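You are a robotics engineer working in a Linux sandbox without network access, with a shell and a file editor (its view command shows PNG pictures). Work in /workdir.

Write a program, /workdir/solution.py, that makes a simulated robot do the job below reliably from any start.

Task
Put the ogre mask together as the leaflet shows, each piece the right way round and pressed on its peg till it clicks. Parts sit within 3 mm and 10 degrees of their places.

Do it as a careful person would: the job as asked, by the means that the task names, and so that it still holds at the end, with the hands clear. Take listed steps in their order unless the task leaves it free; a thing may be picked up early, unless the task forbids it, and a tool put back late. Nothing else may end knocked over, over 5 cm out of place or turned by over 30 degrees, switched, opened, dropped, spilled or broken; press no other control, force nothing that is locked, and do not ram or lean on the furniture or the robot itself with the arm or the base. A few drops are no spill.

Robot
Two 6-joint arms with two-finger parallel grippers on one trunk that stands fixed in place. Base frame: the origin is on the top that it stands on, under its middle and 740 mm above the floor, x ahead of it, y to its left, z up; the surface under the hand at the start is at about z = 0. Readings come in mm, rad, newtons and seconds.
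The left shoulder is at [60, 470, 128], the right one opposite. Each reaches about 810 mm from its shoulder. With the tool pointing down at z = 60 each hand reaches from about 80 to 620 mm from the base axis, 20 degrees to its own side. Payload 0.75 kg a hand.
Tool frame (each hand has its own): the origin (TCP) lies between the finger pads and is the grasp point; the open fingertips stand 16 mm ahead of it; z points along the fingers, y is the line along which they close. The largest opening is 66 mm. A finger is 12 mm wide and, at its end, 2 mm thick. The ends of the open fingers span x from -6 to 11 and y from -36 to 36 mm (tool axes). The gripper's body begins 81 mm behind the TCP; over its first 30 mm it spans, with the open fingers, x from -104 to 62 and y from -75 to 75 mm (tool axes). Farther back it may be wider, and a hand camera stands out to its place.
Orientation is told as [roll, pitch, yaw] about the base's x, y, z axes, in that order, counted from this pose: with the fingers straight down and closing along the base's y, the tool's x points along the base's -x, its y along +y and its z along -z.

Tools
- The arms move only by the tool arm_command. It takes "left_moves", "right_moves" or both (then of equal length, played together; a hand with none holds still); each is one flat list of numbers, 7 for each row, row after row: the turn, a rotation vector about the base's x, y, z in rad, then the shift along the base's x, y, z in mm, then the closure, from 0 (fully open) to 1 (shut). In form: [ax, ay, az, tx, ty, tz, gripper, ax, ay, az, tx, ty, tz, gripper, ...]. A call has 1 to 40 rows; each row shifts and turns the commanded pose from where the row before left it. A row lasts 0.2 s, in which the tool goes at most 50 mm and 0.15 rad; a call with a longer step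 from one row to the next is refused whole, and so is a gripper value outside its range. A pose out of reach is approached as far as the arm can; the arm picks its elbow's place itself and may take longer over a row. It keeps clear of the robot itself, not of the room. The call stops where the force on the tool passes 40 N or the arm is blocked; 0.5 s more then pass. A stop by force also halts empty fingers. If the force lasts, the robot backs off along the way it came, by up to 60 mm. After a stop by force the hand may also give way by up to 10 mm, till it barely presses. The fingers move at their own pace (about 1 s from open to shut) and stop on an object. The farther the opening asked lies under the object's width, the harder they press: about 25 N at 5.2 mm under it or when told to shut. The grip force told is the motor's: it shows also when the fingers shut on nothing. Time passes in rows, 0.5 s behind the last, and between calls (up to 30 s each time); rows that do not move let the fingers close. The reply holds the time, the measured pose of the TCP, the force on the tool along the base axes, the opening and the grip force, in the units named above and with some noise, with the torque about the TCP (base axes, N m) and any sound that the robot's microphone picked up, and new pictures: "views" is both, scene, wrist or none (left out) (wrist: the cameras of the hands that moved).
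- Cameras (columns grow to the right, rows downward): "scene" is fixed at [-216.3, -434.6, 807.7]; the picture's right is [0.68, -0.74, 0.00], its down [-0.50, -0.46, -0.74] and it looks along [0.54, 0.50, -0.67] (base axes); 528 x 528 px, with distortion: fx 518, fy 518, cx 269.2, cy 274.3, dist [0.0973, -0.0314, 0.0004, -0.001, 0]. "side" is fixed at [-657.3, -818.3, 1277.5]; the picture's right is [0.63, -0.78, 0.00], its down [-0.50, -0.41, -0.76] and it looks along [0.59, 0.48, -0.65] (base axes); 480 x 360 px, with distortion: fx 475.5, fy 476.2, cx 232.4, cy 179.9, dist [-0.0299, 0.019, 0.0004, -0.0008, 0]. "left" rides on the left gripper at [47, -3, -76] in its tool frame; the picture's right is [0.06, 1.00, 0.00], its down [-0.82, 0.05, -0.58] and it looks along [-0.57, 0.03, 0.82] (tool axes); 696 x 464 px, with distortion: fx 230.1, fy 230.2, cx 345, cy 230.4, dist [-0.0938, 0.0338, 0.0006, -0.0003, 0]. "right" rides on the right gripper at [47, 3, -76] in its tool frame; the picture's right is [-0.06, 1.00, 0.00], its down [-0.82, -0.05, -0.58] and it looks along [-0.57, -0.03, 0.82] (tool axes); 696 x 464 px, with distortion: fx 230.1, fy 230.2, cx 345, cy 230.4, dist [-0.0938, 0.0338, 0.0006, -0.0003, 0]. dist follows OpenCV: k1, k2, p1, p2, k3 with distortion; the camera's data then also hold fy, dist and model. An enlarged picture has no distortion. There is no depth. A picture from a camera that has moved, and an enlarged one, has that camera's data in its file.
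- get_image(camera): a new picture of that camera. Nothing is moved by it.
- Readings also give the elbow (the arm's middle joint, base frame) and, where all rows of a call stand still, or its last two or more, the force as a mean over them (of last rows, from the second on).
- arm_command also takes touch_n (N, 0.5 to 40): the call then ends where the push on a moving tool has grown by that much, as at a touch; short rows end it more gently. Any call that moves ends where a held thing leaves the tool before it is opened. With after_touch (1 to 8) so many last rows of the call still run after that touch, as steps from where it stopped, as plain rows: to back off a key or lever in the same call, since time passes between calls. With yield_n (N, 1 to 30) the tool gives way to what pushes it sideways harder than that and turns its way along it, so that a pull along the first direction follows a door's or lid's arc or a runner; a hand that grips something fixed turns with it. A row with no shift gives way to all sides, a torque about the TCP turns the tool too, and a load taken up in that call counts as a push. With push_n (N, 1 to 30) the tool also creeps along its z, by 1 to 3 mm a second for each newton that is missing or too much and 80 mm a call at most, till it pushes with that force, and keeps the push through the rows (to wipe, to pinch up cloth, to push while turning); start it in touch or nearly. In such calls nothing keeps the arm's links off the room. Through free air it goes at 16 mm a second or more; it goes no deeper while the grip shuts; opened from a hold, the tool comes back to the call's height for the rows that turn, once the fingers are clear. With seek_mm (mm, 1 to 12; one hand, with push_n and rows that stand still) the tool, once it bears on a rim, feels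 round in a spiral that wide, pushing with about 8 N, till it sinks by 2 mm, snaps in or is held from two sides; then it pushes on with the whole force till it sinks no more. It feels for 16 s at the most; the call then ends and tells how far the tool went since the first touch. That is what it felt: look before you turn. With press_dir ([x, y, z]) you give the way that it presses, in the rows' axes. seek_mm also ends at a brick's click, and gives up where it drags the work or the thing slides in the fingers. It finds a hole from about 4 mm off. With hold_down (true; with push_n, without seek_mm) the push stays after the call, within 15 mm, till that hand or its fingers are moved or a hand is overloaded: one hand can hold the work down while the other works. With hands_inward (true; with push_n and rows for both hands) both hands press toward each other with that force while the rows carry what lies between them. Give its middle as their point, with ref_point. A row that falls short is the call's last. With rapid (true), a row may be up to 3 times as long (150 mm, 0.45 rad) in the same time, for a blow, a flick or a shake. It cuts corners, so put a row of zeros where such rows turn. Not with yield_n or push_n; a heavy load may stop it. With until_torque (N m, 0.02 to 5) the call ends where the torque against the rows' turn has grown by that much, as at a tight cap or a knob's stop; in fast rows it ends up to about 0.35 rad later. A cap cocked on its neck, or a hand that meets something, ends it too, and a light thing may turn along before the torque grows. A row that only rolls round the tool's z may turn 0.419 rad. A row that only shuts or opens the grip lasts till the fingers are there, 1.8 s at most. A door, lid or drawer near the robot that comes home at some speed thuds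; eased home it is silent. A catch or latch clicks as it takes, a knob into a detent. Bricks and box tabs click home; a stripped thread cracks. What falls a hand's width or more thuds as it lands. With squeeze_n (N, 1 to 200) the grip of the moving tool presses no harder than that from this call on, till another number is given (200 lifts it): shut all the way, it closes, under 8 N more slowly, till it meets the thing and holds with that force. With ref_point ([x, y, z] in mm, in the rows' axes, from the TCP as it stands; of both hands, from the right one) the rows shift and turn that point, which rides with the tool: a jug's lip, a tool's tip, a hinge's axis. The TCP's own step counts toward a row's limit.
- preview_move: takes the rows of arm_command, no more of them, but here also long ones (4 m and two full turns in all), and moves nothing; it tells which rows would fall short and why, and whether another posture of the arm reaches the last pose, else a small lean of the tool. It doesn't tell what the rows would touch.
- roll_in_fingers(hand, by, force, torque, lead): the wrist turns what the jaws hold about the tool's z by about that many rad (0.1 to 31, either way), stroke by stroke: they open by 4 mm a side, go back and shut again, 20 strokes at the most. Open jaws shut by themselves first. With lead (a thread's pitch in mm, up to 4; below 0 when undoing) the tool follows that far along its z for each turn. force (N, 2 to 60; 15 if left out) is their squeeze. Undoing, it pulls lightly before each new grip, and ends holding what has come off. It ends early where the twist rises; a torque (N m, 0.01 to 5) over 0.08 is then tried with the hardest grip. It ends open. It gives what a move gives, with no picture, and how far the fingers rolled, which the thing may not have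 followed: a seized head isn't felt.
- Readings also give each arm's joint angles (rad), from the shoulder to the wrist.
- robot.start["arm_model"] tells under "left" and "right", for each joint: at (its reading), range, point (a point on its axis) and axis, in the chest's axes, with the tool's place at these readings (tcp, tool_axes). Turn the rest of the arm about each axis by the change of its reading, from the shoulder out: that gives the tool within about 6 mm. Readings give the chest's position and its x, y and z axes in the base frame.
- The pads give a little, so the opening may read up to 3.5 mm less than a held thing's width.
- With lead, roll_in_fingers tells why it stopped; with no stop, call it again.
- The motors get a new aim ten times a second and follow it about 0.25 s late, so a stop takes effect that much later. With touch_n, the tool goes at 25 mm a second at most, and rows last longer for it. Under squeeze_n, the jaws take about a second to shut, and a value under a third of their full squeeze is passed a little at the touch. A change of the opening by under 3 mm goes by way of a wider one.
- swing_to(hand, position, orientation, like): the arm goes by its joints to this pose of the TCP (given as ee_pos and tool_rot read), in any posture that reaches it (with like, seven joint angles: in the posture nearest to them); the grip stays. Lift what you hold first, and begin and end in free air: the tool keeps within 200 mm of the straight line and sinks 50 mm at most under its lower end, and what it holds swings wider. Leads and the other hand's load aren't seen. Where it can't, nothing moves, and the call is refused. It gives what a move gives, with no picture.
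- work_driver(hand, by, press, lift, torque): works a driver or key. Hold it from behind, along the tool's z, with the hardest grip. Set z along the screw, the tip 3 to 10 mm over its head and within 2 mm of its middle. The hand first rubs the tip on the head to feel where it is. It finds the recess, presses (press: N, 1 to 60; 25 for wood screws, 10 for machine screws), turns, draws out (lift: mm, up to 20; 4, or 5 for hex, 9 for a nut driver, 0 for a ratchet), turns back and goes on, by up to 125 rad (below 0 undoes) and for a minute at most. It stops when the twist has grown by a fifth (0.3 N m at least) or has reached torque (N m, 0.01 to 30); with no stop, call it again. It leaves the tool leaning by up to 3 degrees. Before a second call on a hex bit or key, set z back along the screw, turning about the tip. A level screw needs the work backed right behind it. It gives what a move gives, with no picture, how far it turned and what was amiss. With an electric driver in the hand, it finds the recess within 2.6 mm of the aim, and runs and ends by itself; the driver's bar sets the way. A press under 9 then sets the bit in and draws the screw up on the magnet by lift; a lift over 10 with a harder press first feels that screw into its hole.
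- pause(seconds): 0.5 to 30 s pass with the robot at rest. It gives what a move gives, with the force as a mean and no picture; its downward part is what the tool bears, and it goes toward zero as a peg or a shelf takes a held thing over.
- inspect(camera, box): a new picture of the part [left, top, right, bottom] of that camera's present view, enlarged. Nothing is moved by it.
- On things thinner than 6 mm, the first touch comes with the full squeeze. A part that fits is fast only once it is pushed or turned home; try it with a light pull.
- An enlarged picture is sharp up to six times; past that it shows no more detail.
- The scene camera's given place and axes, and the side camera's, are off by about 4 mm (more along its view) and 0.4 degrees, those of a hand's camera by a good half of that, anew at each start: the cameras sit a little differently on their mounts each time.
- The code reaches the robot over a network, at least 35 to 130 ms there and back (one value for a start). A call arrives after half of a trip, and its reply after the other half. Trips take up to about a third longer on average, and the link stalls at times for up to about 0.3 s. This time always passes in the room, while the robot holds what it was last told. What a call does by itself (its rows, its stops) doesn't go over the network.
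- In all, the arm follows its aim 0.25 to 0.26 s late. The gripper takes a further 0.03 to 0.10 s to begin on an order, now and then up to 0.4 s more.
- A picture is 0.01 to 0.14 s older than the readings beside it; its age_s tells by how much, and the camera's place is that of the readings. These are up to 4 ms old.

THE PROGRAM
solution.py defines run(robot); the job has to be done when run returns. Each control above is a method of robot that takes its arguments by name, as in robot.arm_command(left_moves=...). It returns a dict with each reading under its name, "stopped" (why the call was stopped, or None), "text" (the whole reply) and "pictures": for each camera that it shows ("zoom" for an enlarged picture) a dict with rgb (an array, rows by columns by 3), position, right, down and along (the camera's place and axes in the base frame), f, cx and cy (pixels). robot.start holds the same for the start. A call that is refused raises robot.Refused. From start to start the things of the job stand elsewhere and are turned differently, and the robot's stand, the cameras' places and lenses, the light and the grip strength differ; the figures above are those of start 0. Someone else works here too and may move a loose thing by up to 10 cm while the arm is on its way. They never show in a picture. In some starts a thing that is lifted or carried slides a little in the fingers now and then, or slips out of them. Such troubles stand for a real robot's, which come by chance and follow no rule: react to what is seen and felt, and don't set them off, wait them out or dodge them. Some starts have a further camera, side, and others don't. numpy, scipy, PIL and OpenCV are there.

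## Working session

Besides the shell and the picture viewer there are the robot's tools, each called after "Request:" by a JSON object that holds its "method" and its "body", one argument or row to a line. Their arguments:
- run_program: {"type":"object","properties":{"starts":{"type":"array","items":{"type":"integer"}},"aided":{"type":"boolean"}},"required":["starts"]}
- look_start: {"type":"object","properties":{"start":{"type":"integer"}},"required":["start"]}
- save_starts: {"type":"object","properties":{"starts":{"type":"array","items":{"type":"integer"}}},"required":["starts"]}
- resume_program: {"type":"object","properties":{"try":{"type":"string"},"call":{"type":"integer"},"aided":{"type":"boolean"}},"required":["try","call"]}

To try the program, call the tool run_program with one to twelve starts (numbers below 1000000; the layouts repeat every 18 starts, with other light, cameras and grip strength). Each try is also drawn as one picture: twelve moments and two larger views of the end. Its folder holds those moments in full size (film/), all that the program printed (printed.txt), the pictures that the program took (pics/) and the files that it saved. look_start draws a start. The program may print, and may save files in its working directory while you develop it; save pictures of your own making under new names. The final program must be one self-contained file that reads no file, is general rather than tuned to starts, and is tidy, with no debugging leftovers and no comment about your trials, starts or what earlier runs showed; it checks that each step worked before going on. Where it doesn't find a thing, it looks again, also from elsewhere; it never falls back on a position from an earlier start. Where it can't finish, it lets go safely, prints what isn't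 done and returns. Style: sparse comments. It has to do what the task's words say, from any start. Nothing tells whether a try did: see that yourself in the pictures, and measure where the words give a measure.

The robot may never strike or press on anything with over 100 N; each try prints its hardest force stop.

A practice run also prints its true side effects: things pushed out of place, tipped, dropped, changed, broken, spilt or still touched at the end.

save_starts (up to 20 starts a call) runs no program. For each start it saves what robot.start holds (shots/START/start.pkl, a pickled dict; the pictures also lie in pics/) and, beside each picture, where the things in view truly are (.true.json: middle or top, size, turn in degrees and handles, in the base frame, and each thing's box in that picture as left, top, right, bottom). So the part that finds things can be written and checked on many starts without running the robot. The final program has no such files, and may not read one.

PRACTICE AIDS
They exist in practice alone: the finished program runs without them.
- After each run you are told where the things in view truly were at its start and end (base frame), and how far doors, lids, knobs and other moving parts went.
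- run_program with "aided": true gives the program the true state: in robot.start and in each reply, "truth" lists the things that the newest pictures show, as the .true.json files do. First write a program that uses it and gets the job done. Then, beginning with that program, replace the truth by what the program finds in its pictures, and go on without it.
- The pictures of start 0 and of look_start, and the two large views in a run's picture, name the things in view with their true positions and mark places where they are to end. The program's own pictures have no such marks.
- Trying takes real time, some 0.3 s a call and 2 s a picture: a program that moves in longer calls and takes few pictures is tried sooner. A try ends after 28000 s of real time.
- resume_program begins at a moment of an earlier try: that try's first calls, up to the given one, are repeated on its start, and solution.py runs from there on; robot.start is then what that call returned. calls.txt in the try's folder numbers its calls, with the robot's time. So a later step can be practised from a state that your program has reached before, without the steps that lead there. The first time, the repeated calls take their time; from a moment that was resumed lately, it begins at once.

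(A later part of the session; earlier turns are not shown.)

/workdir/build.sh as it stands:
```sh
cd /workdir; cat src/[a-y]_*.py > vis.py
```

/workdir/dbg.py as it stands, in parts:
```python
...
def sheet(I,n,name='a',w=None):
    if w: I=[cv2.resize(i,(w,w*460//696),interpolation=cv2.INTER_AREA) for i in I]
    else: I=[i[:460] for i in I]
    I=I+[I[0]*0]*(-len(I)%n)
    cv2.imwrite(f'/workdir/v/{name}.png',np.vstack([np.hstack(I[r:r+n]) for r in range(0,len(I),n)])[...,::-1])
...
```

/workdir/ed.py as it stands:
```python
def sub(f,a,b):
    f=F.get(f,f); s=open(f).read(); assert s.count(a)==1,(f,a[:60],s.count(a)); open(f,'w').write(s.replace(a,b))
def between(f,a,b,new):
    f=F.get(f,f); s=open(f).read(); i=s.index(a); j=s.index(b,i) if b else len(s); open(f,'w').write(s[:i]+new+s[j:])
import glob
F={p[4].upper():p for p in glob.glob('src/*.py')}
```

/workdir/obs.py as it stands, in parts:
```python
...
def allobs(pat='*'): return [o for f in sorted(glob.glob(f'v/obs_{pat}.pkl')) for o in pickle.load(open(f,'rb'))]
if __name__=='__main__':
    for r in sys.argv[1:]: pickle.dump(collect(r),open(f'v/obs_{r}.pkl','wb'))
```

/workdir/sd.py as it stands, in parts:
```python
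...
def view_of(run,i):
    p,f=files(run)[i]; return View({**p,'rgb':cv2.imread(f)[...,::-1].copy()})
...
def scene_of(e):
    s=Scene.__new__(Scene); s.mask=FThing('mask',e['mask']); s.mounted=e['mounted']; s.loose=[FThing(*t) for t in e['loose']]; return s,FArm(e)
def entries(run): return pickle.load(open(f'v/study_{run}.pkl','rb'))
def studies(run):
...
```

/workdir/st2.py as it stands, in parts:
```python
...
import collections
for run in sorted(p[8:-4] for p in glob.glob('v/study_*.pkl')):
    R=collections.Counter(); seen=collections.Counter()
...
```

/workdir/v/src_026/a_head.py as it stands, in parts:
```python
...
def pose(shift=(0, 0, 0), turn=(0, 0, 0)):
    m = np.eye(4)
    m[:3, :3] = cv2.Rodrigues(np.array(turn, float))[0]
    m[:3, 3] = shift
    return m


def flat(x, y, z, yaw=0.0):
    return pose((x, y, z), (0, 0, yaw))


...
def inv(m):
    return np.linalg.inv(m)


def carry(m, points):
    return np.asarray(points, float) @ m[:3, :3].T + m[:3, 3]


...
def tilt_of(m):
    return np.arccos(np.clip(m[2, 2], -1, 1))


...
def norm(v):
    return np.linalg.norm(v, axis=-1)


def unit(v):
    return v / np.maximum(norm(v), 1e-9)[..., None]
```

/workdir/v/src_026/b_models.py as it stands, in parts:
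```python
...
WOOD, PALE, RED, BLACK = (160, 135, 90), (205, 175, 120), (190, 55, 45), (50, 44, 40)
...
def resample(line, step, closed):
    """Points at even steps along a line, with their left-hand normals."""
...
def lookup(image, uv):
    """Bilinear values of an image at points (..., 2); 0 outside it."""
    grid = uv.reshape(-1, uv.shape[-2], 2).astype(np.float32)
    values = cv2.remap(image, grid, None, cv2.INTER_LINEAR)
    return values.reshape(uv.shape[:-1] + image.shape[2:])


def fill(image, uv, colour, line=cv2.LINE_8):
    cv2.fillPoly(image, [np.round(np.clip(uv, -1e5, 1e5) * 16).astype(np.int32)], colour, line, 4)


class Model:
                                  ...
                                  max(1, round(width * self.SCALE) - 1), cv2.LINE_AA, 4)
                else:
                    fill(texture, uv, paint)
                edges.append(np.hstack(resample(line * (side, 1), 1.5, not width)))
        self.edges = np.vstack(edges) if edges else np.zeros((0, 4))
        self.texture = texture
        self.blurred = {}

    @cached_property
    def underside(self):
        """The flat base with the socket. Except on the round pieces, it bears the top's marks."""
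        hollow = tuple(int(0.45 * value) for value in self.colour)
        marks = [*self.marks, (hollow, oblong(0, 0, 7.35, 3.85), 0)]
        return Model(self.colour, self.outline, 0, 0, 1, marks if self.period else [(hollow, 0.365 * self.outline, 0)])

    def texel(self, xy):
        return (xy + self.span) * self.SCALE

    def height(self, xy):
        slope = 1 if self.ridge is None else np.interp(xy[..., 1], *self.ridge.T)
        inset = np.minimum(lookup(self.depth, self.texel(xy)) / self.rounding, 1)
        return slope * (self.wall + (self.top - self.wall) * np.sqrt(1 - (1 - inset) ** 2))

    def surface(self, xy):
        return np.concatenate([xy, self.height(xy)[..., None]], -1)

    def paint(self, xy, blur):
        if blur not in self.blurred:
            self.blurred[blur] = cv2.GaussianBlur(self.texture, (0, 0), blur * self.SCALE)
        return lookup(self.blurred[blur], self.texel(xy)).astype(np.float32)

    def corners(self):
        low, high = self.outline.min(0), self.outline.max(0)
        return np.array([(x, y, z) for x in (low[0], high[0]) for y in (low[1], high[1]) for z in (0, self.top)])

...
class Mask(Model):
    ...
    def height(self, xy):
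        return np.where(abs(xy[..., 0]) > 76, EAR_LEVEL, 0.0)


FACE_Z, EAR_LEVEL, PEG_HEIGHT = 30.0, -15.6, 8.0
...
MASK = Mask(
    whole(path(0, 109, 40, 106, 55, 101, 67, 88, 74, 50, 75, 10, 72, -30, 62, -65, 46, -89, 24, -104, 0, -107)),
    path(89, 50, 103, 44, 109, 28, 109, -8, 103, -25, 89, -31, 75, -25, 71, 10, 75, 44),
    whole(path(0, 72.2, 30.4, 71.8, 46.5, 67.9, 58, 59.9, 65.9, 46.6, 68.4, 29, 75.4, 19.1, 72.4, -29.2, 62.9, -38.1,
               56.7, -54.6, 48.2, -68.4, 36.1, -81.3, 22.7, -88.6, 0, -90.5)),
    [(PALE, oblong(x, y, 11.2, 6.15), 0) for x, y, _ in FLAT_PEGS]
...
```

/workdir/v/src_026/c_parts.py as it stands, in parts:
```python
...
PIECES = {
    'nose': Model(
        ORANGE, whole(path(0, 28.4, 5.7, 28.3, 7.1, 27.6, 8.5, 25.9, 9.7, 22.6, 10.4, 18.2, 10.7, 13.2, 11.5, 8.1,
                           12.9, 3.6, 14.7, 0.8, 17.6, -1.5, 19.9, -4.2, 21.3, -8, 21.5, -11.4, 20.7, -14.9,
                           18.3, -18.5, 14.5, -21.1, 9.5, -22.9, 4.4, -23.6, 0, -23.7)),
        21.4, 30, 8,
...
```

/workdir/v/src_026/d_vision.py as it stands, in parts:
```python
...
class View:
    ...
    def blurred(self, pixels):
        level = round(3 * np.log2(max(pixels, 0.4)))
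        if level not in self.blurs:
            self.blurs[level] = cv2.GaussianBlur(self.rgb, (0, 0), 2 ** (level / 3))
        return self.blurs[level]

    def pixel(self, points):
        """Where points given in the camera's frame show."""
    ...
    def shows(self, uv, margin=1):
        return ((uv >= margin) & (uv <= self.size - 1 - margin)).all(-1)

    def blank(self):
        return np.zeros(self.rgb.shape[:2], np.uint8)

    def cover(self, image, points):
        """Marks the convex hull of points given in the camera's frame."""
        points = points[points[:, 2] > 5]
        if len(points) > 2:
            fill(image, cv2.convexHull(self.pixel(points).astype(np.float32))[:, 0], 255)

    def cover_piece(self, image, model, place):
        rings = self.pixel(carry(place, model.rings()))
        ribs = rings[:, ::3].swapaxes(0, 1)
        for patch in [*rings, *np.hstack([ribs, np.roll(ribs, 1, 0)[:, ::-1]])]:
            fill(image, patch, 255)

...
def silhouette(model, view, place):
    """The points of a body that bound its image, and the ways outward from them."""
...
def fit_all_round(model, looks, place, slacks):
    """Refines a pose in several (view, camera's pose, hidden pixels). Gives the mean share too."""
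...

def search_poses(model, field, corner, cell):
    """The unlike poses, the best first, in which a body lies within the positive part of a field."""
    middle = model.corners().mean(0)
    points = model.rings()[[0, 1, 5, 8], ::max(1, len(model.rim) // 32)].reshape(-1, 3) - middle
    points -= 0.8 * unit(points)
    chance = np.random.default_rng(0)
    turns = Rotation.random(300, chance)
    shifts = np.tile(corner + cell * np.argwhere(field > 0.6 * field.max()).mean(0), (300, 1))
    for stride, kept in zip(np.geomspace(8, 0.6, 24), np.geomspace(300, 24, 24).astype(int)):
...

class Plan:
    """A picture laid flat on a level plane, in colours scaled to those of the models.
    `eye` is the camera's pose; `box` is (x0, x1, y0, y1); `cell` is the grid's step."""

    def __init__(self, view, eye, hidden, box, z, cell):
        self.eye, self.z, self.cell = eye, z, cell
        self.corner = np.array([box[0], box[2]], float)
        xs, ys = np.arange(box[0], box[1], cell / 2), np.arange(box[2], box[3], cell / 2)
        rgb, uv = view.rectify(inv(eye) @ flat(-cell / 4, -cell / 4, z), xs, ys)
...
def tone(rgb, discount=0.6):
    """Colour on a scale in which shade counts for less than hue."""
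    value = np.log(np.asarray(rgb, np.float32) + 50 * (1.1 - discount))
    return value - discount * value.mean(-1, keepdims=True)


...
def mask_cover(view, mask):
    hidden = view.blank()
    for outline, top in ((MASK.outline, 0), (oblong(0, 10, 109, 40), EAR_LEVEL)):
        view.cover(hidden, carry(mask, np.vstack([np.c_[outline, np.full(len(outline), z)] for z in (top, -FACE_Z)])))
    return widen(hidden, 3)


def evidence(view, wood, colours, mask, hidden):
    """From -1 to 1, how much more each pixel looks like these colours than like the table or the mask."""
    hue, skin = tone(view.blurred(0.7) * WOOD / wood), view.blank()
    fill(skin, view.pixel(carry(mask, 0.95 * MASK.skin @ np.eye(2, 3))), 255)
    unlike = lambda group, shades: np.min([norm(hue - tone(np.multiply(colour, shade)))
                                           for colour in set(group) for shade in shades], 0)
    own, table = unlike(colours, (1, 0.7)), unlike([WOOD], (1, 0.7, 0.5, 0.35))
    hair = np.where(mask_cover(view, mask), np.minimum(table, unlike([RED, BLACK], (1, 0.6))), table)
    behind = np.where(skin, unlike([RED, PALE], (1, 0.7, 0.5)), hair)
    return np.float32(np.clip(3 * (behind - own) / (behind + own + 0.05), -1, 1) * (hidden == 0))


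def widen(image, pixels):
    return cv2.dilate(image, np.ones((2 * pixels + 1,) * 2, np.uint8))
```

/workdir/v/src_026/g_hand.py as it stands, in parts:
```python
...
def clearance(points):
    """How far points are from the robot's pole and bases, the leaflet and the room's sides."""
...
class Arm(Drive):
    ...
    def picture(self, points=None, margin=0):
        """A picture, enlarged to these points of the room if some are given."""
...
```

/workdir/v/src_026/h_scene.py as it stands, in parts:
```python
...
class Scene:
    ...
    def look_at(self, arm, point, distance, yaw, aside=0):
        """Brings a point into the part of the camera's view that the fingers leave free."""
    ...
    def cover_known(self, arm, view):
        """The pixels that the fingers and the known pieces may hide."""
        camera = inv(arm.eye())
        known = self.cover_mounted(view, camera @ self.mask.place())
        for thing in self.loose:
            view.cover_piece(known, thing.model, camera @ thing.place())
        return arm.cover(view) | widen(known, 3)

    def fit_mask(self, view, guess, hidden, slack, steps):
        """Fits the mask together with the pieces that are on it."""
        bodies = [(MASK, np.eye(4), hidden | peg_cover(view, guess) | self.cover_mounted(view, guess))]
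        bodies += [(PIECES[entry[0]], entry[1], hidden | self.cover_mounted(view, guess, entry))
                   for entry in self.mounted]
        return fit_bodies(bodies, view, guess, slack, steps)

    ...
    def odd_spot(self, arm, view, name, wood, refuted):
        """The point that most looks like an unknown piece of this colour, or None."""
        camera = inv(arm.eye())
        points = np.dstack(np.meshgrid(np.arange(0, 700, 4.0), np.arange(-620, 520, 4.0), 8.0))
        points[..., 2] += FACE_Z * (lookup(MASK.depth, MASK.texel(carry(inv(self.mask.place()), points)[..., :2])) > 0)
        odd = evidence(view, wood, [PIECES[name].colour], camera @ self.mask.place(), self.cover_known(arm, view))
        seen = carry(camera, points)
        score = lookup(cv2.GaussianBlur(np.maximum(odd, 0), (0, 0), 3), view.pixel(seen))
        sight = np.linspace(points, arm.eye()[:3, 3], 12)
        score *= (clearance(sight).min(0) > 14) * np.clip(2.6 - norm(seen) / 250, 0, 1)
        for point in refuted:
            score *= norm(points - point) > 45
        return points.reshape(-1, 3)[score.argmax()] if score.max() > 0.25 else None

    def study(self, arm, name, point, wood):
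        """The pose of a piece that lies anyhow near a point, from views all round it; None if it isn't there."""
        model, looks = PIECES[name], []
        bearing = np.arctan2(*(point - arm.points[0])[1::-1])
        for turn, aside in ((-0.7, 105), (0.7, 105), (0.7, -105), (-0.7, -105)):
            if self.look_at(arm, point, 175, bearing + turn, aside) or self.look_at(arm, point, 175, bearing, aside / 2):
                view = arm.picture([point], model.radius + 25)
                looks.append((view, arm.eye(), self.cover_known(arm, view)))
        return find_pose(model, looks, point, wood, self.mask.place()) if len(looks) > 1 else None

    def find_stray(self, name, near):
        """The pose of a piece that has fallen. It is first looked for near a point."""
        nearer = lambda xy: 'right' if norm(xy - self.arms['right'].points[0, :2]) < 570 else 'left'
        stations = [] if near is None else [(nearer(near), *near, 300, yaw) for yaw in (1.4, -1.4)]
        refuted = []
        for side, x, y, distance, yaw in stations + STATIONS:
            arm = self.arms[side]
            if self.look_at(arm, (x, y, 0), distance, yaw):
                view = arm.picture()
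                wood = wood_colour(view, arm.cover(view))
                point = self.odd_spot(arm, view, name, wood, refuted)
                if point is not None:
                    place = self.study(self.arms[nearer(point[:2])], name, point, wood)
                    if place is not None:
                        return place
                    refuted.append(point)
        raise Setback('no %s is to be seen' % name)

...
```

```bash
cd /workdir && cat > p6.py <<'EOF'
from ed import *
sub('B','''    def texel(self, xy):''','''    @cached_property
    def facets(self):
        """Points all over the surface, and the outward area that each stands for."""
        cell = np.sqrt((self.depth > 0).sum() / 45) / self.SCALE
        xy = (np.dstack(np.indices((41, 41))).reshape(-1, 2) - 20.0) * cell
        xy = xy[lookup(self.depth, self.texel(xy[None]))[0] > 0]
        rim, outward = resample(self.outline, cell, True)
        heights = self.height((rim - 0.2 * self.rounding * outward)[None]).T
        walls = [np.c_[rim, part * heights, outward * heights * cell / 3, 0 * heights] for part in (0.1, 0.5, 0.9)]
        caps = [np.c_[xy, z, 0 * xy, np.full(len(xy), side * cell ** 2)]
                for z, side in ((self.height(xy[None])[0], 1), (np.zeros(len(xy)), -1))]
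        return np.hsplit(np.vstack(walls + caps).astype(np.float32), 2)

    @cached_property
    def colours(self):
        return [self.colour] + [paint for paint, _, width in self.marks if not width]

    def texel(self, xy):''')
between('D','def search_poses(','class Plan:','''def coverage(model, maps, turns, shifts, blur):
    """For many poses, how much evidence a body's silhouettes take in. `maps` are (view, camera's pose, evidence)."""
    points, areas = model.facets
    turns, total = np.float32(turns.as_matrix()), 0
    for view, eye, odd in maps:
        back = np.float32(inv(eye))
        turned, origins = turns.swapaxes(1, 2) @ back[:3, :3].T, np.float32(carry(back, shifts))
        seen = (points - points.mean(0)) @ turned + origins[:, None]
        facing = np.maximum(0, -(turned @ unit(origins)[..., None])[..., 0] @ areas.T)
        smooth = cv2.GaussianBlur(odd, (0, 0), blur * view.f / origins[0, 2])
        total += (lookup(smooth, seen[..., :2] / seen[..., 2:] * np.float32(view.f) + np.float32(view.centre)) * facing).sum(1)
    lowest = ((points - points.mean(0)) @ turns[:, 2].T).min(0) + shifts[:, 2]
    return total - 200 * np.maximum(0, -2 - lowest)


def search_poses(model, maps, starts):
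    """The unlike poses, the best first, in which a body covers the most evidence."""
    chance = np.random.default_rng(0)
    turns, shifts = Rotation.random(500, chance), chance.choice(starts, 500)
    for stride, kept in zip(np.geomspace(9, 0.6, 28), np.geomspace(500, 40, 28).astype(int)):
        tries = 3000 // len(shifts)
        each = np.repeat(np.arange(len(shifts)), tries)
        steps = chance.normal(0, 0.5 * stride, (len(each), 6)) * (np.arange(len(each)) % tries > 0)[:, None]
        spins = steps[:, 3:] / np.maximum(np.ptp(model.corners(), axis=0) @ (1 - np.eye(3)) / 4, 1)
        turns, shifts = turns[each] * Rotation.from_rotvec(spins), shifts[each] + steps[:, :3]
        scores = coverage(model, maps, turns, shifts, 0.3 * stride + 0.3)
        best = scores.reshape(-1, tries).argmax(1) + tries * np.arange(len(each) // tries)
        best = best[np.argsort(-scores[best])[:kept]]
        turns, shifts = turns[best], shifts[best]
    centred = pose(-model.facets[0].mean(0))
    if not model.period:  # its bulk tells little of how it is turned
        return [flat(*shifts[0], yaw) @ pose(turn=(tilt, 0, 0)) @ centred
                for tilt, count in ((0, 1), (np.pi, 1), (2.6, 5), (1.8, 5), (0.8, 4))
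                for yaw in np.arange(count) * 2 * np.pi / count]
    poses = []
    for turn, shift in zip(turns.as_rotvec(), shifts):
        for flip in (0, np.pi):
            place = pose(shift, turn) @ pose(turn=(0, flip, 0)) @ centred
            if all(norm((place - other)[:3, 1:3].T).max() > 0.35 for other in poses):
                poses.append(place)
    return poses


def find_pose(model, looks, maps, point):
    """The likeliest pose of a piece that lies anyhow near a point, with the share of its edges that agree."""
    reach = model.radius + 25
    grid = np.r_[point[:2] - reach, 0] + 2.0 * np.stack(np.indices((int(reach),) * 2 + (40,)), -1)
    votes = [lookup(odd, view.pixel(carry(inv(eye), grid))) for view, eye, odd in maps]
    field = gaussian_filter(np.mean(votes, 0) + np.min(votes, 0), 1.5)
    if field.max() < 0.2:
        return 0, pose(point)
    results = [(0, place) for place in search_poses(model, maps, grid[field > 0.5 * field.max()])]
    for kept, slacks in ((16, [4]), (5, [3, 2]), (2, [1])):
        results = sorted((fit_all_round(model, looks, place, slacks) for _, place in results[:kept]),
                         key=lambda result: -result[0])
    return results[0]


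''')
between('D','def evidence(','def widen(','''def evidence(view, wood, colours, layers, hidden):
    """From -1 to 1, how much more each pixel looks like these colours than like the table,
    or like the topmost of the layers, given as (pixels, colours), that covers it."""
    hue = tone(cv2.medianBlur(np.uint8(view.blurred(0.7)), 2 * int(view.f / 250) + 1) * WOOD / wood)
    unlike = lambda hues, group, shades: np.min([norm(hues - tone(np.multiply(colour, shade)))
                                                 for colour in set(group) for shade in shades], 0)
    own, behind = unlike(hue, colours, (1, 0.7)), unlike(hue, [WOOD], (1, 0.7, 0.5, 0.35))
    for pixels, group in layers:
        behind[pixels > 0] = unlike(hue[pixels > 0], group, (1, 0.7, 0.5))
    return np.float32(np.clip(3 * (behind - own) / (behind + own + 0.05), -1, 1) * (hidden == 0))


''')
sub('H','''    def fit_mask(self''','''    def backdrop(self, arm, view):
        """The (pixels, colours) of the mask and the known pieces."""
        mask, skin = inv(arm.eye()) @ self.mask.place(), view.blank()
        fill(skin, view.pixel(carry(mask, 0.95 * MASK.skin @ np.eye(2, 3))), 255)
        layers = [(mask_cover(view, mask), [WOOD, RED, BLACK]), (skin, [RED, PALE])]
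        pieces = [(PIECES[name], mask @ seat, [RED, BLACK]) for name, seat in self.mounted]
        pieces += [(piece.model, inv(arm.eye()) @ piece.place(), [WOOD]) for piece in self.loose]
        for model, place, ground in sorted(pieces, key=lambda piece: -norm(piece[1][:3, 3])):
            pixels = view.blank()
            view.cover_piece(pixels, model, place)
            layers.append((widen(pixels, 4), model.colours + ground))
        return layers

    def fit_mask(self''')
sub('H',"odd = evidence(view, wood, [PIECES[name].colour], camera @ self.mask.place(), self.cover_known(arm, view))",
 "odd = evidence(view, wood, [PIECES[name].colour], self.backdrop(arm, view), self.cover_known(arm, view))")
between('H','    def study(','    def find_stray(','''    def study(self, arm, name, point, wood):
        """The pose of a piece that lies anyhow near a point, from views all round it, and how well it fits."""
        model, looks, maps = PIECES[name], [], []
        bearing = np.arctan2(*(point - arm.points[0])[1::-1])
        for turn, aside in ((-0.7, 105), (0.7, 105), (0.7, -105), (-0.7, -105)):
            if self.look_at(arm, point, 175, bearing + turn, aside) or self.look_at(arm, point, 175, bearing, aside / 2):
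                view = arm.picture([point], model.radius + 25)
                looks.append((view, arm.eye(), self.cover_known(arm, view)))
                maps.append((view, arm.eye(), evidence(view, wood, model.colours, self.backdrop(arm, view), arm.cover(view))))
        return find_pose(model, looks, maps, point) if len(looks) > 1 else (0, pose(point))

''')
EOF
PYTHONPATH=. python p6.py && bash build.sh && cat > st.py <<'EOF'
from sd import *
import sys,time
from multiprocessing import Pool
_f=vis.fit_all_round; LOG=[]
def f(m,l,p,k): r=_f(m,l,p,k); LOG.append((k,r,p)); return r
vis.fit_all_round=f
def load_case(run,k):
    E=studies(run)[k]; e=E[-1]; m=PIECES[e['name']]; looks=[]; maps=[]
    for x in E:
        v=view_of(run,x['i']); s,arm=scene_of(x); looks.append((v,arm.eye(),s.cover_known(arm,v)))
        maps.append((v,arm.eye(),evidence(v,e['wood'],m.colours,s.backdrop(arm,v),arm.cover(v))))
    return E,e,m,looks,maps
def one(a):
    run,k=a; LOG.clear(); E,e,m,looks,maps=load_case(run,k)
    T=sorted((t for x in E for t in x['truth']),key=lambda t:norm(t['centre'][:2]-e['point'][:2]))
    t0=time.process_time(); sh,p=find_pose(m,looks,maps,e['point']) if len(looks)>1 else (0,pose(e['point']))
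    near=T and norm(T[0]['centre'][:2]-e['point'][:2])<70
    right=lambda p: bool(near and abs(np.degrees(tilt_of(p))-T[0]['tilt'])<15 and norm(carry(p,m.corners().mean(0))-T[0]['centre'])<12)
    got=np.degrees(tilt_of(p)); ok=(sh<0.55) if not near else sh>0.55 and right(p)
    tops=sorted([(r[0],np.degrees(tilt_of(r[1]))) for k_,r,_ in LOG if k_==[3,2]],reverse=True)
    first=[right(q) for k_,r,q in LOG if k_==[4]]
    row=[]
    for (v,eye,odd) in (maps+maps)[:3]:
        for im in (np.uint8(v.rgb),np.uint8(np.dstack([odd*127+127]*3)))[:2 if len(row)<3 else 1]:
            im=im.copy()
            for q,col in ((p,(0,255,255)),)+(((LOG[0][2],(255,0,255)),) if LOG and len(row)%2 else ()):
                if len(row)%2==0 or col[0]:
                    for u in v.pixel(carry(inv(eye)@q,silhouette(m,v,inv(eye)@q)[0])): cv2.circle(im,tuple(int(c) for c in np.clip(u,-99,9999)),2,col,-1)
            cv2.putText(im,f'{run[9:]}:{k}',(5,40),0,1.4,(0,255,0),3); row.append(im)
    return f"{'ok ' if ok else 'BAD'} {run[9:]}:{k} {e['name']} true {T[0]['tilt'] if near else None} got {sh:.2f}/{got:.0f} {'R' if right(p) else '-'} start {first.index(True) if any(first) else None}/{len(first)} t{time.process_time()-t0:.0f} "+' '.join(f'{a:.2f}/{b:.0f}' for a,b in tops[:3]),row[:4]
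if __name__=='__main__':
    cv2.setNumThreads(1); jobs=[]; runs=sorted(p[8:-4] for p in glob.glob('v/study_*.pkl'))
    if ':' in sys.argv[1]: jobs=[(next(r for r in runs if r.endswith('start'+a.split(':')[0])),int(a.split(':')[1])) for a in sys.argv[1:]]
    else:
      for run in runs:
        S=studies(run); seen={}
        for k,E in enumerate(S):
            n=E[0]['name']; seen[n]=seen.get(n,0)+1
            if seen[n]<=int(sys.argv[1]) and (len(sys.argv)<3 or n in sys.argv[2:]): jobs.append((run,k))
    I=[]
    with Pool(2) as P:
        for r,row in P.imap(one,jobs):
            print(r,flush=True)
            if r.startswith('BAD') and len(I)<72: I+=row
    if I: sheet(I,8,w=232)
EOF
export OMP_NUM_THREADS=1 OPENBLAS_NUM_THREADS=1; echo "28:12 28:13 28:15 28:17 30:38 30:41 30:43 31:0 31:9 31:22 33:14 33:15 33:16 34:2 34:3 34:6 34:9 35:3 35:4 35:10 35:12 35:15 35:16 35:20 37:5 37:14" > v/hard.txt; time python st.py $(cat v/hard.txt)
```

```text
ok  28:12 eyebrow true 0 got 0.94/1 R start None/4 t9 0.94/1 0.94/1 0.71/176
BAD 28:13 moustache true 159 got 0.26/16 - start None/10 t13 0.27/163 0.26/17 0.26/85
ok  28:15 moustache true 180 got 0.89/180 R start None/8 t12 0.89/180 0.78/5 0.25/97
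BAD 28:17 moustache true 90 got 0.55/96 R start 2/14 t13 0.53/97 0.41/74 0.41/82
ok  30:38 eyebrow true 180 got 0.87/180 R start 1/2 t7 0.87/180 0.69/5
BAD 30:41 eyebrow true 0 got 0.00/0 R start None/0 t0 
ok  30:43 mouth true 90 got 0.90/90 R start 0/2 t8 0.89/90 0.64/90
ok  31:0 nose true 90 got 0.78/88 R start None/2 t7 0.79/88 0.58/108
ok  31:9 nose true 90 got 0.81/89 R start 2/4 t8 0.82/87 0.79/89 0.62/110
ok  31:22 ear ornament true 87 got 0.79/83 R start 0/8 t11 0.83/82 0.83/82 0.62/96
ok  33:14 moustache true 35 got 0.84/35 R start 0/10 t13 0.85/35 0.84/35 0.70/141
ok  33:15 moustache true 35 got 0.80/33 R start 3/6 t11 0.84/33 0.72/151 0.39/131
ok  33:16 moustache true 35 got 0.86/35 R start 2/10 t12 0.86/35 0.85/35 0.67/141
ok  34:2 diadem true 9 got 0.97/9 R start 0/10 t14 0.97/9 0.97/9 0.88/170
BAD 34:3 diadem true 9 got 0.34/109 - start None/16 t15 0.41/109 0.36/69 0.23/145
ok  34:6 eyebrow true 33 got 0.91/29 R start 3/6 t11 0.82/29 0.72/26 0.61/152
ok  34:9 eyebrow true 33 got 0.82/30 R start 3/6 t12 0.83/30 0.59/150 0.57/23
ok  35:3 moustache true 179 got 0.89/179 R start 0/16 t14 0.90/179 0.89/179 0.81/3
ok  35:4 moustache true 179 got 0.91/179 R start None/6 t12 0.92/179 0.80/4 0.38/30
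ok  35:10 moustache true 179 got 0.90/179 R start 8/16 t14 0.90/179 0.82/3 0.77/169
ok  35:12 moustache true 90 got 0.60/92 R start 0/14 t14 0.62/91 0.48/90 0.43/107
ok  35:15 ear ornament true 92 got 0.87/94 R start 0/8 t11 0.89/94 0.89/94 0.71/84
ok  35:16 ear ornament true 92 got 0.86/93 R start 0/8 t11 0.88/93 0.88/93 0.70/84
ok  35:20 ear ornament true 180 got 0.94/180 R start 1/4 t9 0.94/180 0.93/180 0.79/2
BAD 37:5 moustache true 0 got 0.33/123 - start None/2 t9 0.34/125 0.34/53
ok  37:14 moustache true 0 got 0.89/1 R start 3/4 t10 0.89/2 0.89/1 0.67/172
real	2m47.291s
user	5m21.207s
sys	0m2.360s
```

View /workdir/v/a.png

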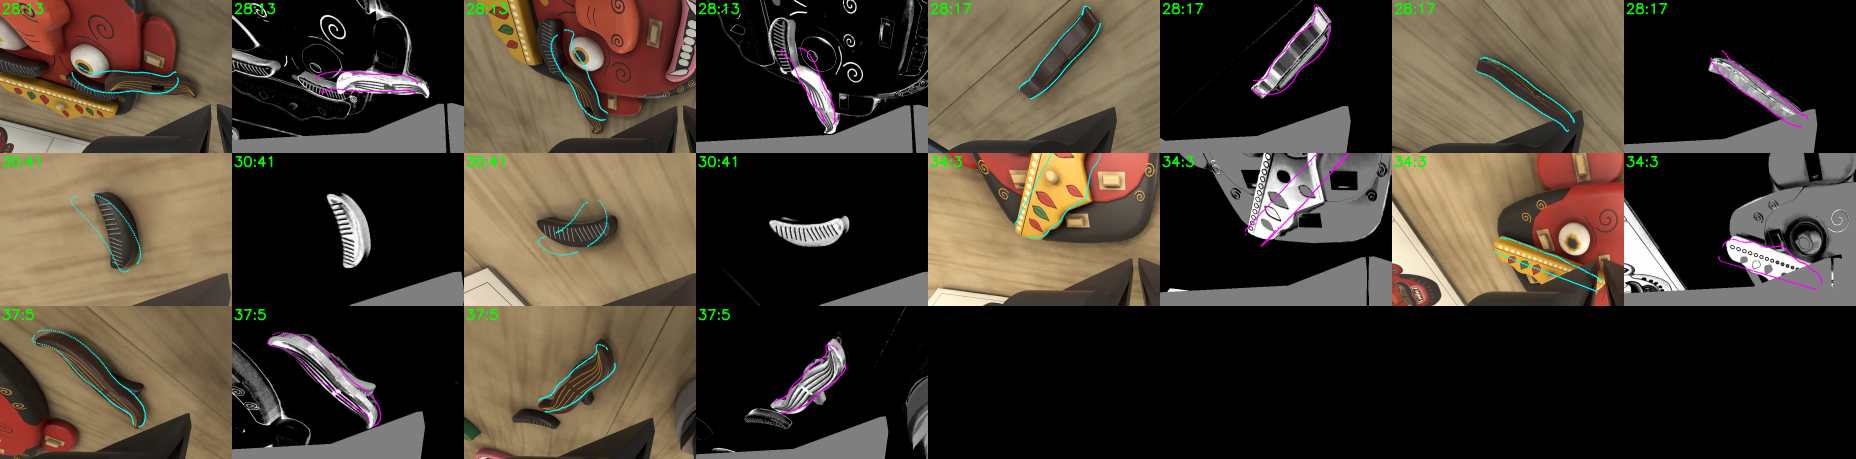

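```bash
cd /workdir && cat st2.py && cat > p6.py <<'EOF'
from ed import *
sub('D',"2 * int(view.f / 250) + 1","2 * int(view.f / 240) ** 2 // 2 * 2 + 1") if 0 else None
sub('D',"2 * int(view.f / 250) + 1","2 * int(view.f / 150) - 1")
sub('D',"(behind + own + 0.05)","(behind + own + 0.15)")
sub('D',"field = gaussian_filter(np.mean(votes, 0) + np.min(votes, 0), 1.5)\n    if field.max() < 0.2:","field = gaussian_filter(np.mean(votes, 0), 1.5)\n    if field.max() < 0.15:")
sub('D',"grid[field > 0.5 * field.max()]","grid[field > 0.65 * field.max()]")
EOF
PYTHONPATH=. python p6.py && bash build.sh; export OMP_NUM_THREADS=1 OPENBLAS_NUM_THREADS=1; time python st.py $(cat v/hard.txt)
```

```text
from sd import *
import collections
for run in sorted(p[8:-4] for p in glob.glob('v/study_*.pkl')):
    R=collections.Counter(); seen=collections.Counter()
    for e in entries(run):
        if e['fn']!='odd_spot': continue
        seen[e['name']]+=1
        if seen[e['name']]>16: continue
        v=view_of(run,e['i']); s,a=scene_of(e); p=s.odd_spot(a,v,e['name'],e['wood'],[])
        known=[x[1] for x in e['loose']]+[e['mask']@m[1] for m in e['mounted']]
        T=[t for t in e['truth'] if all(norm(k[:2,3]-t['centre'][:2])>20 or abs(k[2,3]+9-t['centre'][2])>8 for k in known)]
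        d=None if p is None else min([norm(p[:2]-t['centre'][:2]) for t in T],default=999)
        R[e['name'],'none' if p is None and not T else 'missed' if p is None else 'hit' if d<40 else f'false{p[:2]}'+('T' if T else '')]+=1
    print(run,dict(R))
ok  28:12 eyebrow true 0 got 0.94/1 R start 3/4 t9 0.94/1 0.94/1 0.72/176
ok  28:13 moustache true 159 got 0.87/159 R start 1/8 t12 0.86/159 0.73/22 0.26/87
ok  28:15 moustache true 180 got 0.89/180 R start 1/16 t13 0.89/180 0.89/180 0.89/180
ok  28:17 moustache true 90 got 0.55/96 R start 0/16 t13 0.54/97 0.41/82 0.36/98
ok  30:38 eyebrow true 180 got 0.87/180 R start 1/2 t8 0.87/180 0.70/5
ok  30:41 eyebrow true 0 got 0.95/1 R start 1/2 t8 0.95/1 0.73/176
ok  30:43 mouth true 90 got 0.89/90 R start 0/2 t8 0.89/90 0.68/90
BAD 31:0 nose true 90 got 0.78/88 - start None/4 t8 0.79/88 0.58/108 0.37/83
ok  31:9 nose true 90 got 0.81/89 R start 2/4 t9 0.83/87 0.79/89 0.62/110
ok  31:22 ear ornament true 87 got 0.79/83 R start 0/8 t11 0.83/82 0.83/82 0.62/96
ok  33:14 moustache true 35 got 0.84/35 R start 0/10 t12 0.85/36 0.85/35 0.84/35
ok  33:15 moustache true 35 got 0.81/35 R start 6/8 t12 0.85/35 0.84/33 0.72/143
ok  33:16 moustache true 35 got 0.86/35 R start 2/10 t14 0.86/35 0.85/35 0.67/141
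ok  34:2 diadem true 9 got 0.97/9 R start 1/8 t13 0.97/9 0.97/9 0.88/170
ok  34:3 diadem true 9 got 0.98/9 R start 1/16 t17 0.98/9 0.86/171 0.39/137
ok  34:6 eyebrow true 33 got 0.90/31 R start 1/6 t10 0.89/30 0.72/27 0.60/151
ok  34:9 eyebrow true 33 got 0.89/31 R start 1/6 t12 0.89/30 0.83/30 0.61/151
ok  35:3 moustache true 179 got 0.89/179 R start 1/16 t16 0.89/179 0.89/179 0.81/3
ok  35:4 moustache true 179 got 0.90/177 R start None/8 t14 0.74/170 0.57/17 0.48/25
ok  35:10 moustache true 179 got 0.90/179 R start 0/16 t16 0.90/179 0.90/179 0.90/179
ok  35:12 moustache true 90 got 0.60/92 R start 2/12 t12 0.62/91 0.47/90 0.46/106
ok  35:15 ear ornament true 92 got 0.87/93 R start 0/8 t11 0.89/94 0.89/94 0.71/84
ok  35:16 ear ornament true 92 got 0.86/93 R start 0/8 t12 0.88/93 0.88/93 0.70/84
ok  35:20 ear ornament true 180 got 0.94/180 R start 1/4 t9 0.94/180 0.93/180 0.79/2
BAD 37:5 moustache true 0 got 0.40/20 - start None/4 t11 0.40/21 0.35/140 0.26/16
ok  37:14 moustache true 0 got 0.89/1 R start 3/4 t11 0.89/2 0.89/1 0.67/172
real	3m0.566s
user	5m47.762s
sys	0m2.326s
```

```bash
cd /workdir && export OMP_NUM_THREADS=1 OPENBLAS_NUM_THREADS=1; sed -i 's/-T\[0\]\[.centre.\])<12/-T[0]["centre"])<15/' st.py; timeout 570 python st2.py
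```

```text
024_start27 {('nose', 'hit'): 2, ('eyebrow', 'hit'): 2, ('eyebrow', 'missed'): 14}
024_start28 {('nose', 'false[344. -88.]T'): 1, ('nose', 'false[344. -84.]T'): 1, ('nose', 'missed'): 1, ('nose', 'hit'): 1, ('diadem', 'hit'): 3, ('eyebrow', 'hit'): 6, ('eyebrow', 'missed'): 2, ('moustache', 'false[328. -24.]T'): 1, ('moustache', 'false[324. -24.]T'): 1, ('moustache', 'hit'): 2, ('moustache', 'missed'): 2, ('jewel', 'missed'): 8, ('jewel', 'hit'): 8}
024_start29 {('eye', 'hit'): 7, ('eye', 'missed'): 8, ('eye', 'false[344.  88.]T'): 1}
024_start30 {('eye', 'hit'): 14, ('eye', 'missed'): 1, ('eye', 'false[ 324. -384.]'): 1, ('diadem', 'hit'): 2, ('eyebrow', 'hit'): 2, ('eyebrow', 'missed'): 2, ('mouth', 'hit'): 4, ('ear ornament', 'missed'): 1}
025_start31 {('nose', 'hit'): 8, ('nose', 'missed'): 6, ('nose', 'false[400. 352.]T'): 1, ('nose', 'false[ 308. -168.]T'): 1, ('eye', 'hit'): 3, ('moustache', 'hit'): 1, ('moustache', 'missed'): 1, ('ear ornament', 'hit'): 4, ('ear ornament', 'missed'): 2}
025_start32 {('nose', 'false[ 336. -132.]T'): 1, ('nose', 'hit'): 2, ('eye', 'hit'): 2, ('moustache', 'false[ 304. -200.]T'): 1, ('moustache', 'missed'): 3, ('moustache', 'false[176. -84.]T'): 1, ('ear ornament', 'hit'): 2}
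025_start33 {('nose', 'hit'): 3, ('eye', 'hit'): 11, ('moustache', 'hit'): 8, ('moustache', 'missed'): 4, ('moustache', 'false[ 224. -140.]T'): 1, ('moustache', 'false[ 348. -192.]T'): 1, ('moustache', 'false[296.  -8.]T'): 1, ('moustache', 'false[696. 480.]T'): 1}
025_start34 {('eye', 'hit'): 2, ('diadem', 'hit'): 3, ('diadem', 'false[288. -96.]T'): 1, ('eyebrow', 'hit'): 5, ('eyebrow', 'missed'): 11}
025_start35 {('nose', 'hit'): 1, ('eye', 'hit'): 2, ('moustache', 'hit'): 8, ('moustache', 'missed'): 5, ('moustache', 'false[ 252. -136.]T'): 1, ('moustache', 'false[ 340. -184.]T'): 1, ('moustache', 'false[304.  -4.]T'): 1, ('ear ornament', 'hit'): 5, ('ear ornament', 'missed'): 11}
025_start37 {('nose', 'hit'): 4, ('eye', 'hit'): 1, ('moustache', 'hit'): 3, ('moustache', 'missed'): 4, ('moustache', 'false[576. 472.]T'): 1, ('moustache', 'false[ 180. -104.]T'): 1, ('moustache', 'false[316. -40.]T'): 1, ('moustache', 'false[384. -64.]T'): 1, ('moustache', 'false[ 312. -200.]T'): 1, ('moustache', 'false[256. -36.]T'): 1, ('moustache', 'false[556. 460.]T'): 1, ('moustache', 'false[ 368. -180.]T'): 1, ('moustache', 'false[328. -44.]T'): 1}
```

```bash
cd /workdir && export OMP_NUM_THREADS=1 OPENBLAS_NUM_THREADS=1; python st.py 12 > v/st_027.txt 2>&1; grep -c . v/st_027.txt; grep "BAD\|true None" v/st_027.txt; awk '{for(i=1;i<=NF;i++) if($i=="got") print $(i+1),$2,$3}' v/st_027.txt | sort | head -40 | tr '\n' ';'
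```

```text
Still running in the background as job /tmp/bash_jobs.1000/52036b756ea2 (pid 4000).
```

```bash
cat /tmp/bash_jobs.1000/52036b756ea2/stdout
```

```text
157
ok  28:0 nose true None got 0.00/0 - start None/0 t0 
ok  28:8 eyebrow true None got 0.00/0 - start None/0 t0 
BAD 30:3 eye true None got 0.99/179 - start None/16 t10 0.98/179 0.89/169 0.76/164
ok  31:1 nose true None got 0.00/0 - start None/0 t0 
ok  31:2 nose true None got 0.10/81 - start None/16 t12 0.11/81 0.08/63 0.06/120
ok  31:4 nose true None got 0.00/0 - start None/0 t0 
ok  31:5 nose true None got 0.05/86 - start None/16 t10 0.04/86 0.04/105 0.03/78
ok  31:7 nose true None got 0.00/0 - start None/0 t0 
ok  31:8 nose true None got 0.07/94 - start None/16 t10 0.08/94 0.04/94 0.03/88
ok  31:10 nose true None got 0.06/110 - start None/16 t13 0.07/72 0.06/110 0.05/117
ok  31:11 nose true None got 0.00/0 - start None/0 t0 
ok  32:0 nose true None got 0.00/0 - start None/0 t0 
ok  32:6 moustache true None got 0.00/0 - start None/0 t0 
BAD 33:17 moustache true None got 0.90/36 - start None/16 t14 0.90/36 0.75/137 0.74/32
ok  33:18 moustache true None got 0.04/77 - start None/6 t12 0.05/77 0.04/153 0.04/110
ok  35:5 moustache true None got 0.18/112 - start None/16 t10 0.20/69 0.19/112 0.16/46
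BAD 35:6 moustache true None got 0.89/180 - start None/16 t13 0.89/179 0.89/179 0.80/5
BAD 35:7 moustache true None got 0.89/179 - start None/16 t13 0.91/179 0.77/7 0.75/7
ok  35:8 moustache true None got 0.18/90 - start None/16 t10 0.19/90 0.17/135 0.16/90
ok  35:9 moustache true None got 0.00/0 - start None/0 t0 
BAD 37:5 moustache true 0 got 0.40/20 - start None/4 t10 0.40/21 0.35/140 0.26/16
ok  37:6 moustache true None got 0.10/114 - start None/8 t11 0.11/114 0.11/67 0.10/17
ok  37:7 moustache true None got 0.00/0 - start None/0 t0 
ok  37:8 moustache true None got 0.00/0 - start None/0 t0 
ok  37:10 moustache true None got 0.22/73 - start None/10 t13 0.24/73 0.19/91 0.17/92
ok  37:11 moustache true None got 0.00/0 - start None/0 t0 
ok  37:13 moustache true None got 0.11/78 - start None/6 t13 0.11/77 0.11/104 0.10/162
ok  37:15 moustache true None got 0.00/0 - start None/0 t0 
ok  37:16 moustache true None got 0.20/73 - start None/12 t13 0.20/73 0.20/108 0.19/90
0.00/0 28:0 nose;0.00/0 28:8 eyebrow;0.00/0 31:1 nose;0.00/0 31:11 nose;0.00/0 31:4 nose;0.00/0 31:7 nose;0.00/0 32:0 nose;0.00/0 32:6 moustache;0.00/0 35:9 moustache;0.00/0 37:11 moustache;0.00/0 37:15 moustache;0.00/0 37:7 moustache;0.00/0 37:8 moustache;0.04/77 33:18 moustache;0.05/86 31:5 nose;0.06/110 31:10 nose;0.07/94 31:8 nose;0.10/114 37:6 moustache;0.10/81 31:2 nose;0.11/78 37:13 moustache;0.18/112 35:5 moustache;0.18/90 35:8 moustache;0.20/73 37:16 moustache;0.22/73 37:10 moustache;0.40/20 37:5 moustache;0.55/96 28:17 moustache;0.60/92 35:12 moustache;0.71/136 27:2 eyebrow;0.71/89 35:13 moustache;0.71/92 28:10 eyebrow;0.73/89 28:5 eyebrow;0.74/86 30:39 eyebrow;0.76/28 34:12 eyebrow;0.76/88 31:3 nose;0.77/93 28:9 eyebrow;0.78/32 31:20 moustache;0.78/88 31:0 nose;0.78/88 35:18 ear;0.79/83 31:22 ear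;0.79/88 31:6 nose;
```

```bash
cd /workdir && cat > p6.py <<'EOF'
from ed import *
between('H','    def odd_spot(','    def study(','''    def odd_spots(self, arm, view, name, wood):
        """The points that look like an unknown piece of this colour, the likeliest first."""
        points = np.dstack(np.meshgrid(np.arange(0, 700, 4.0), np.arange(-620, 520, 4.0), 8.0))
        points[..., 2] += FACE_Z * (lookup(MASK.depth, MASK.texel(carry(inv(self.mask.place()), points)[..., :2])) > 0)
        odd = evidence(view, wood, [PIECES[name].colour], self.backdrop(arm, view), arm.cover(view))
        seen = carry(inv(arm.eye()), points)
        score = lookup(np.maximum(odd, 0), view.pixel(seen))
        score = gaussian_filter(score, 1.2) - gaussian_filter(score, 12)
        sight = np.linspace(points, arm.eye()[:3, 3], 12)
        score *= (clearance(sight).min(0) > 14) * np.clip(2.8 - norm(seen) / 250, 0, 1)
        spots = []
        while score.max() > 0.2 and len(spots) < 3:
            spots.append(points.reshape(-1, 3)[score.argmax()])
            score *= norm(points - spots[-1]) > 60
        return spots

''')
EOF
PYTHONPATH=. python p6.py && bash build.sh; cat > st2.py <<'EOF'
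from sd import *
import collections
from multiprocessing import Pool
def job(run):
    R=collections.Counter(); seen=collections.Counter(); M=[]; I=[]
    for e in entries(run):
        if e['fn']!='odd_spot': continue
        seen[e['name']]+=1
        if seen[e['name']]>16: continue
        v=view_of(run,e['i']); s,a=scene_of(e); P=s.odd_spots(a,v,e['name'],e['wood'])
        known=[x[1] for x in e['loose']]+[e['mask']@m[1] for m in e['mounted']]
        T=[t for t in e['truth'] if all(norm(k[:2,3]-t['centre'][:2])>20 or abs(k[2,3]+9-t['centre'][2])>8 for k in known)]
        T=[t for t in T if norm(t['centre']-a.eye()[:3,3])<480 and v.shows(v.pixel(carry(inv(a.eye()),t['centre'])),15) and not lookup(a.cover(v),v.pixel(carry(inv(a.eye()),[[t['centre']]])))[0,0]]
        hits=[i for i,p in enumerate(P) if any(norm(p[:2]-t['centre'][:2])<45 for t in T)]
        R['n']+=1; R['false']+=len(P)-len(hits)
        if T: R['rank%s'%(hits[0] if hits else 'X')]+=1
        if (T and not hits) or len(P)-len(hits)>1:
            im=np.uint8(v.rgb).copy()
            for t in T: cv2.circle(im,tuple(int(c) for c in v.pixel(carry(inv(a.eye()),t['centre']))),25,(0,255,0),2)
            for p in P: cv2.circle(im,tuple(int(c) for c in v.pixel(carry(inv(a.eye()),p))),18,(255,0,255),2)
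            cv2.putText(im,f'{run[9:]}:{e["i"]} {e["name"]}',(5,40),0,1.4,(0,255,0),3); I.append(im)
    return f'{run} {dict(R)}',I[::max(1,len(I)//3)][:3]
if __name__=='__main__':
    cv2.setNumThreads(1); II=[]
    with Pool(2) as P:
        for r,I in P.imap(job,sorted(p[8:-4] for p in glob.glob('v/study_*.pkl'))): print(r); II+=I
    sheet(II[:25],5,w=380)
EOF
export OMP_NUM_THREADS=1 OPENBLAS_NUM_THREADS=1; time python st2.py
```

```text
024_start27 {'n': 18, 'false': 2, 'rank0': 4}
024_start28 {'n': 37, 'false': 23, 'rank0': 17, 'rankX': 5, 'rank2': 1}
024_start29 {'n': 16, 'false': 14, 'rank0': 4}
024_start30 {'n': 27, 'false': 25, 'rank0': 19, 'rankX': 3, 'rank2': 1}
025_start31 {'n': 27, 'false': 23, 'rank0': 10, 'rankX': 1, 'rank1': 1}
025_start32 {'n': 12, 'false': 15, 'rank0': 5, 'rankX': 1}
025_start33 {'n': 30, 'false': 38, 'rank0': 20, 'rank1': 1}
025_start34 {'n': 22, 'false': 5, 'rank0': 10, 'rank1': 1}
025_start35 {'n': 35, 'false': 21, 'rank0': 13, 'rank1': 1}
025_start37 {'n': 21, 'false': 23, 'rank0': 7, 'rankX': 3, 'rank2': 1}
real	1m0.872s
user	1m44.593s
sys	0m5.833s
```

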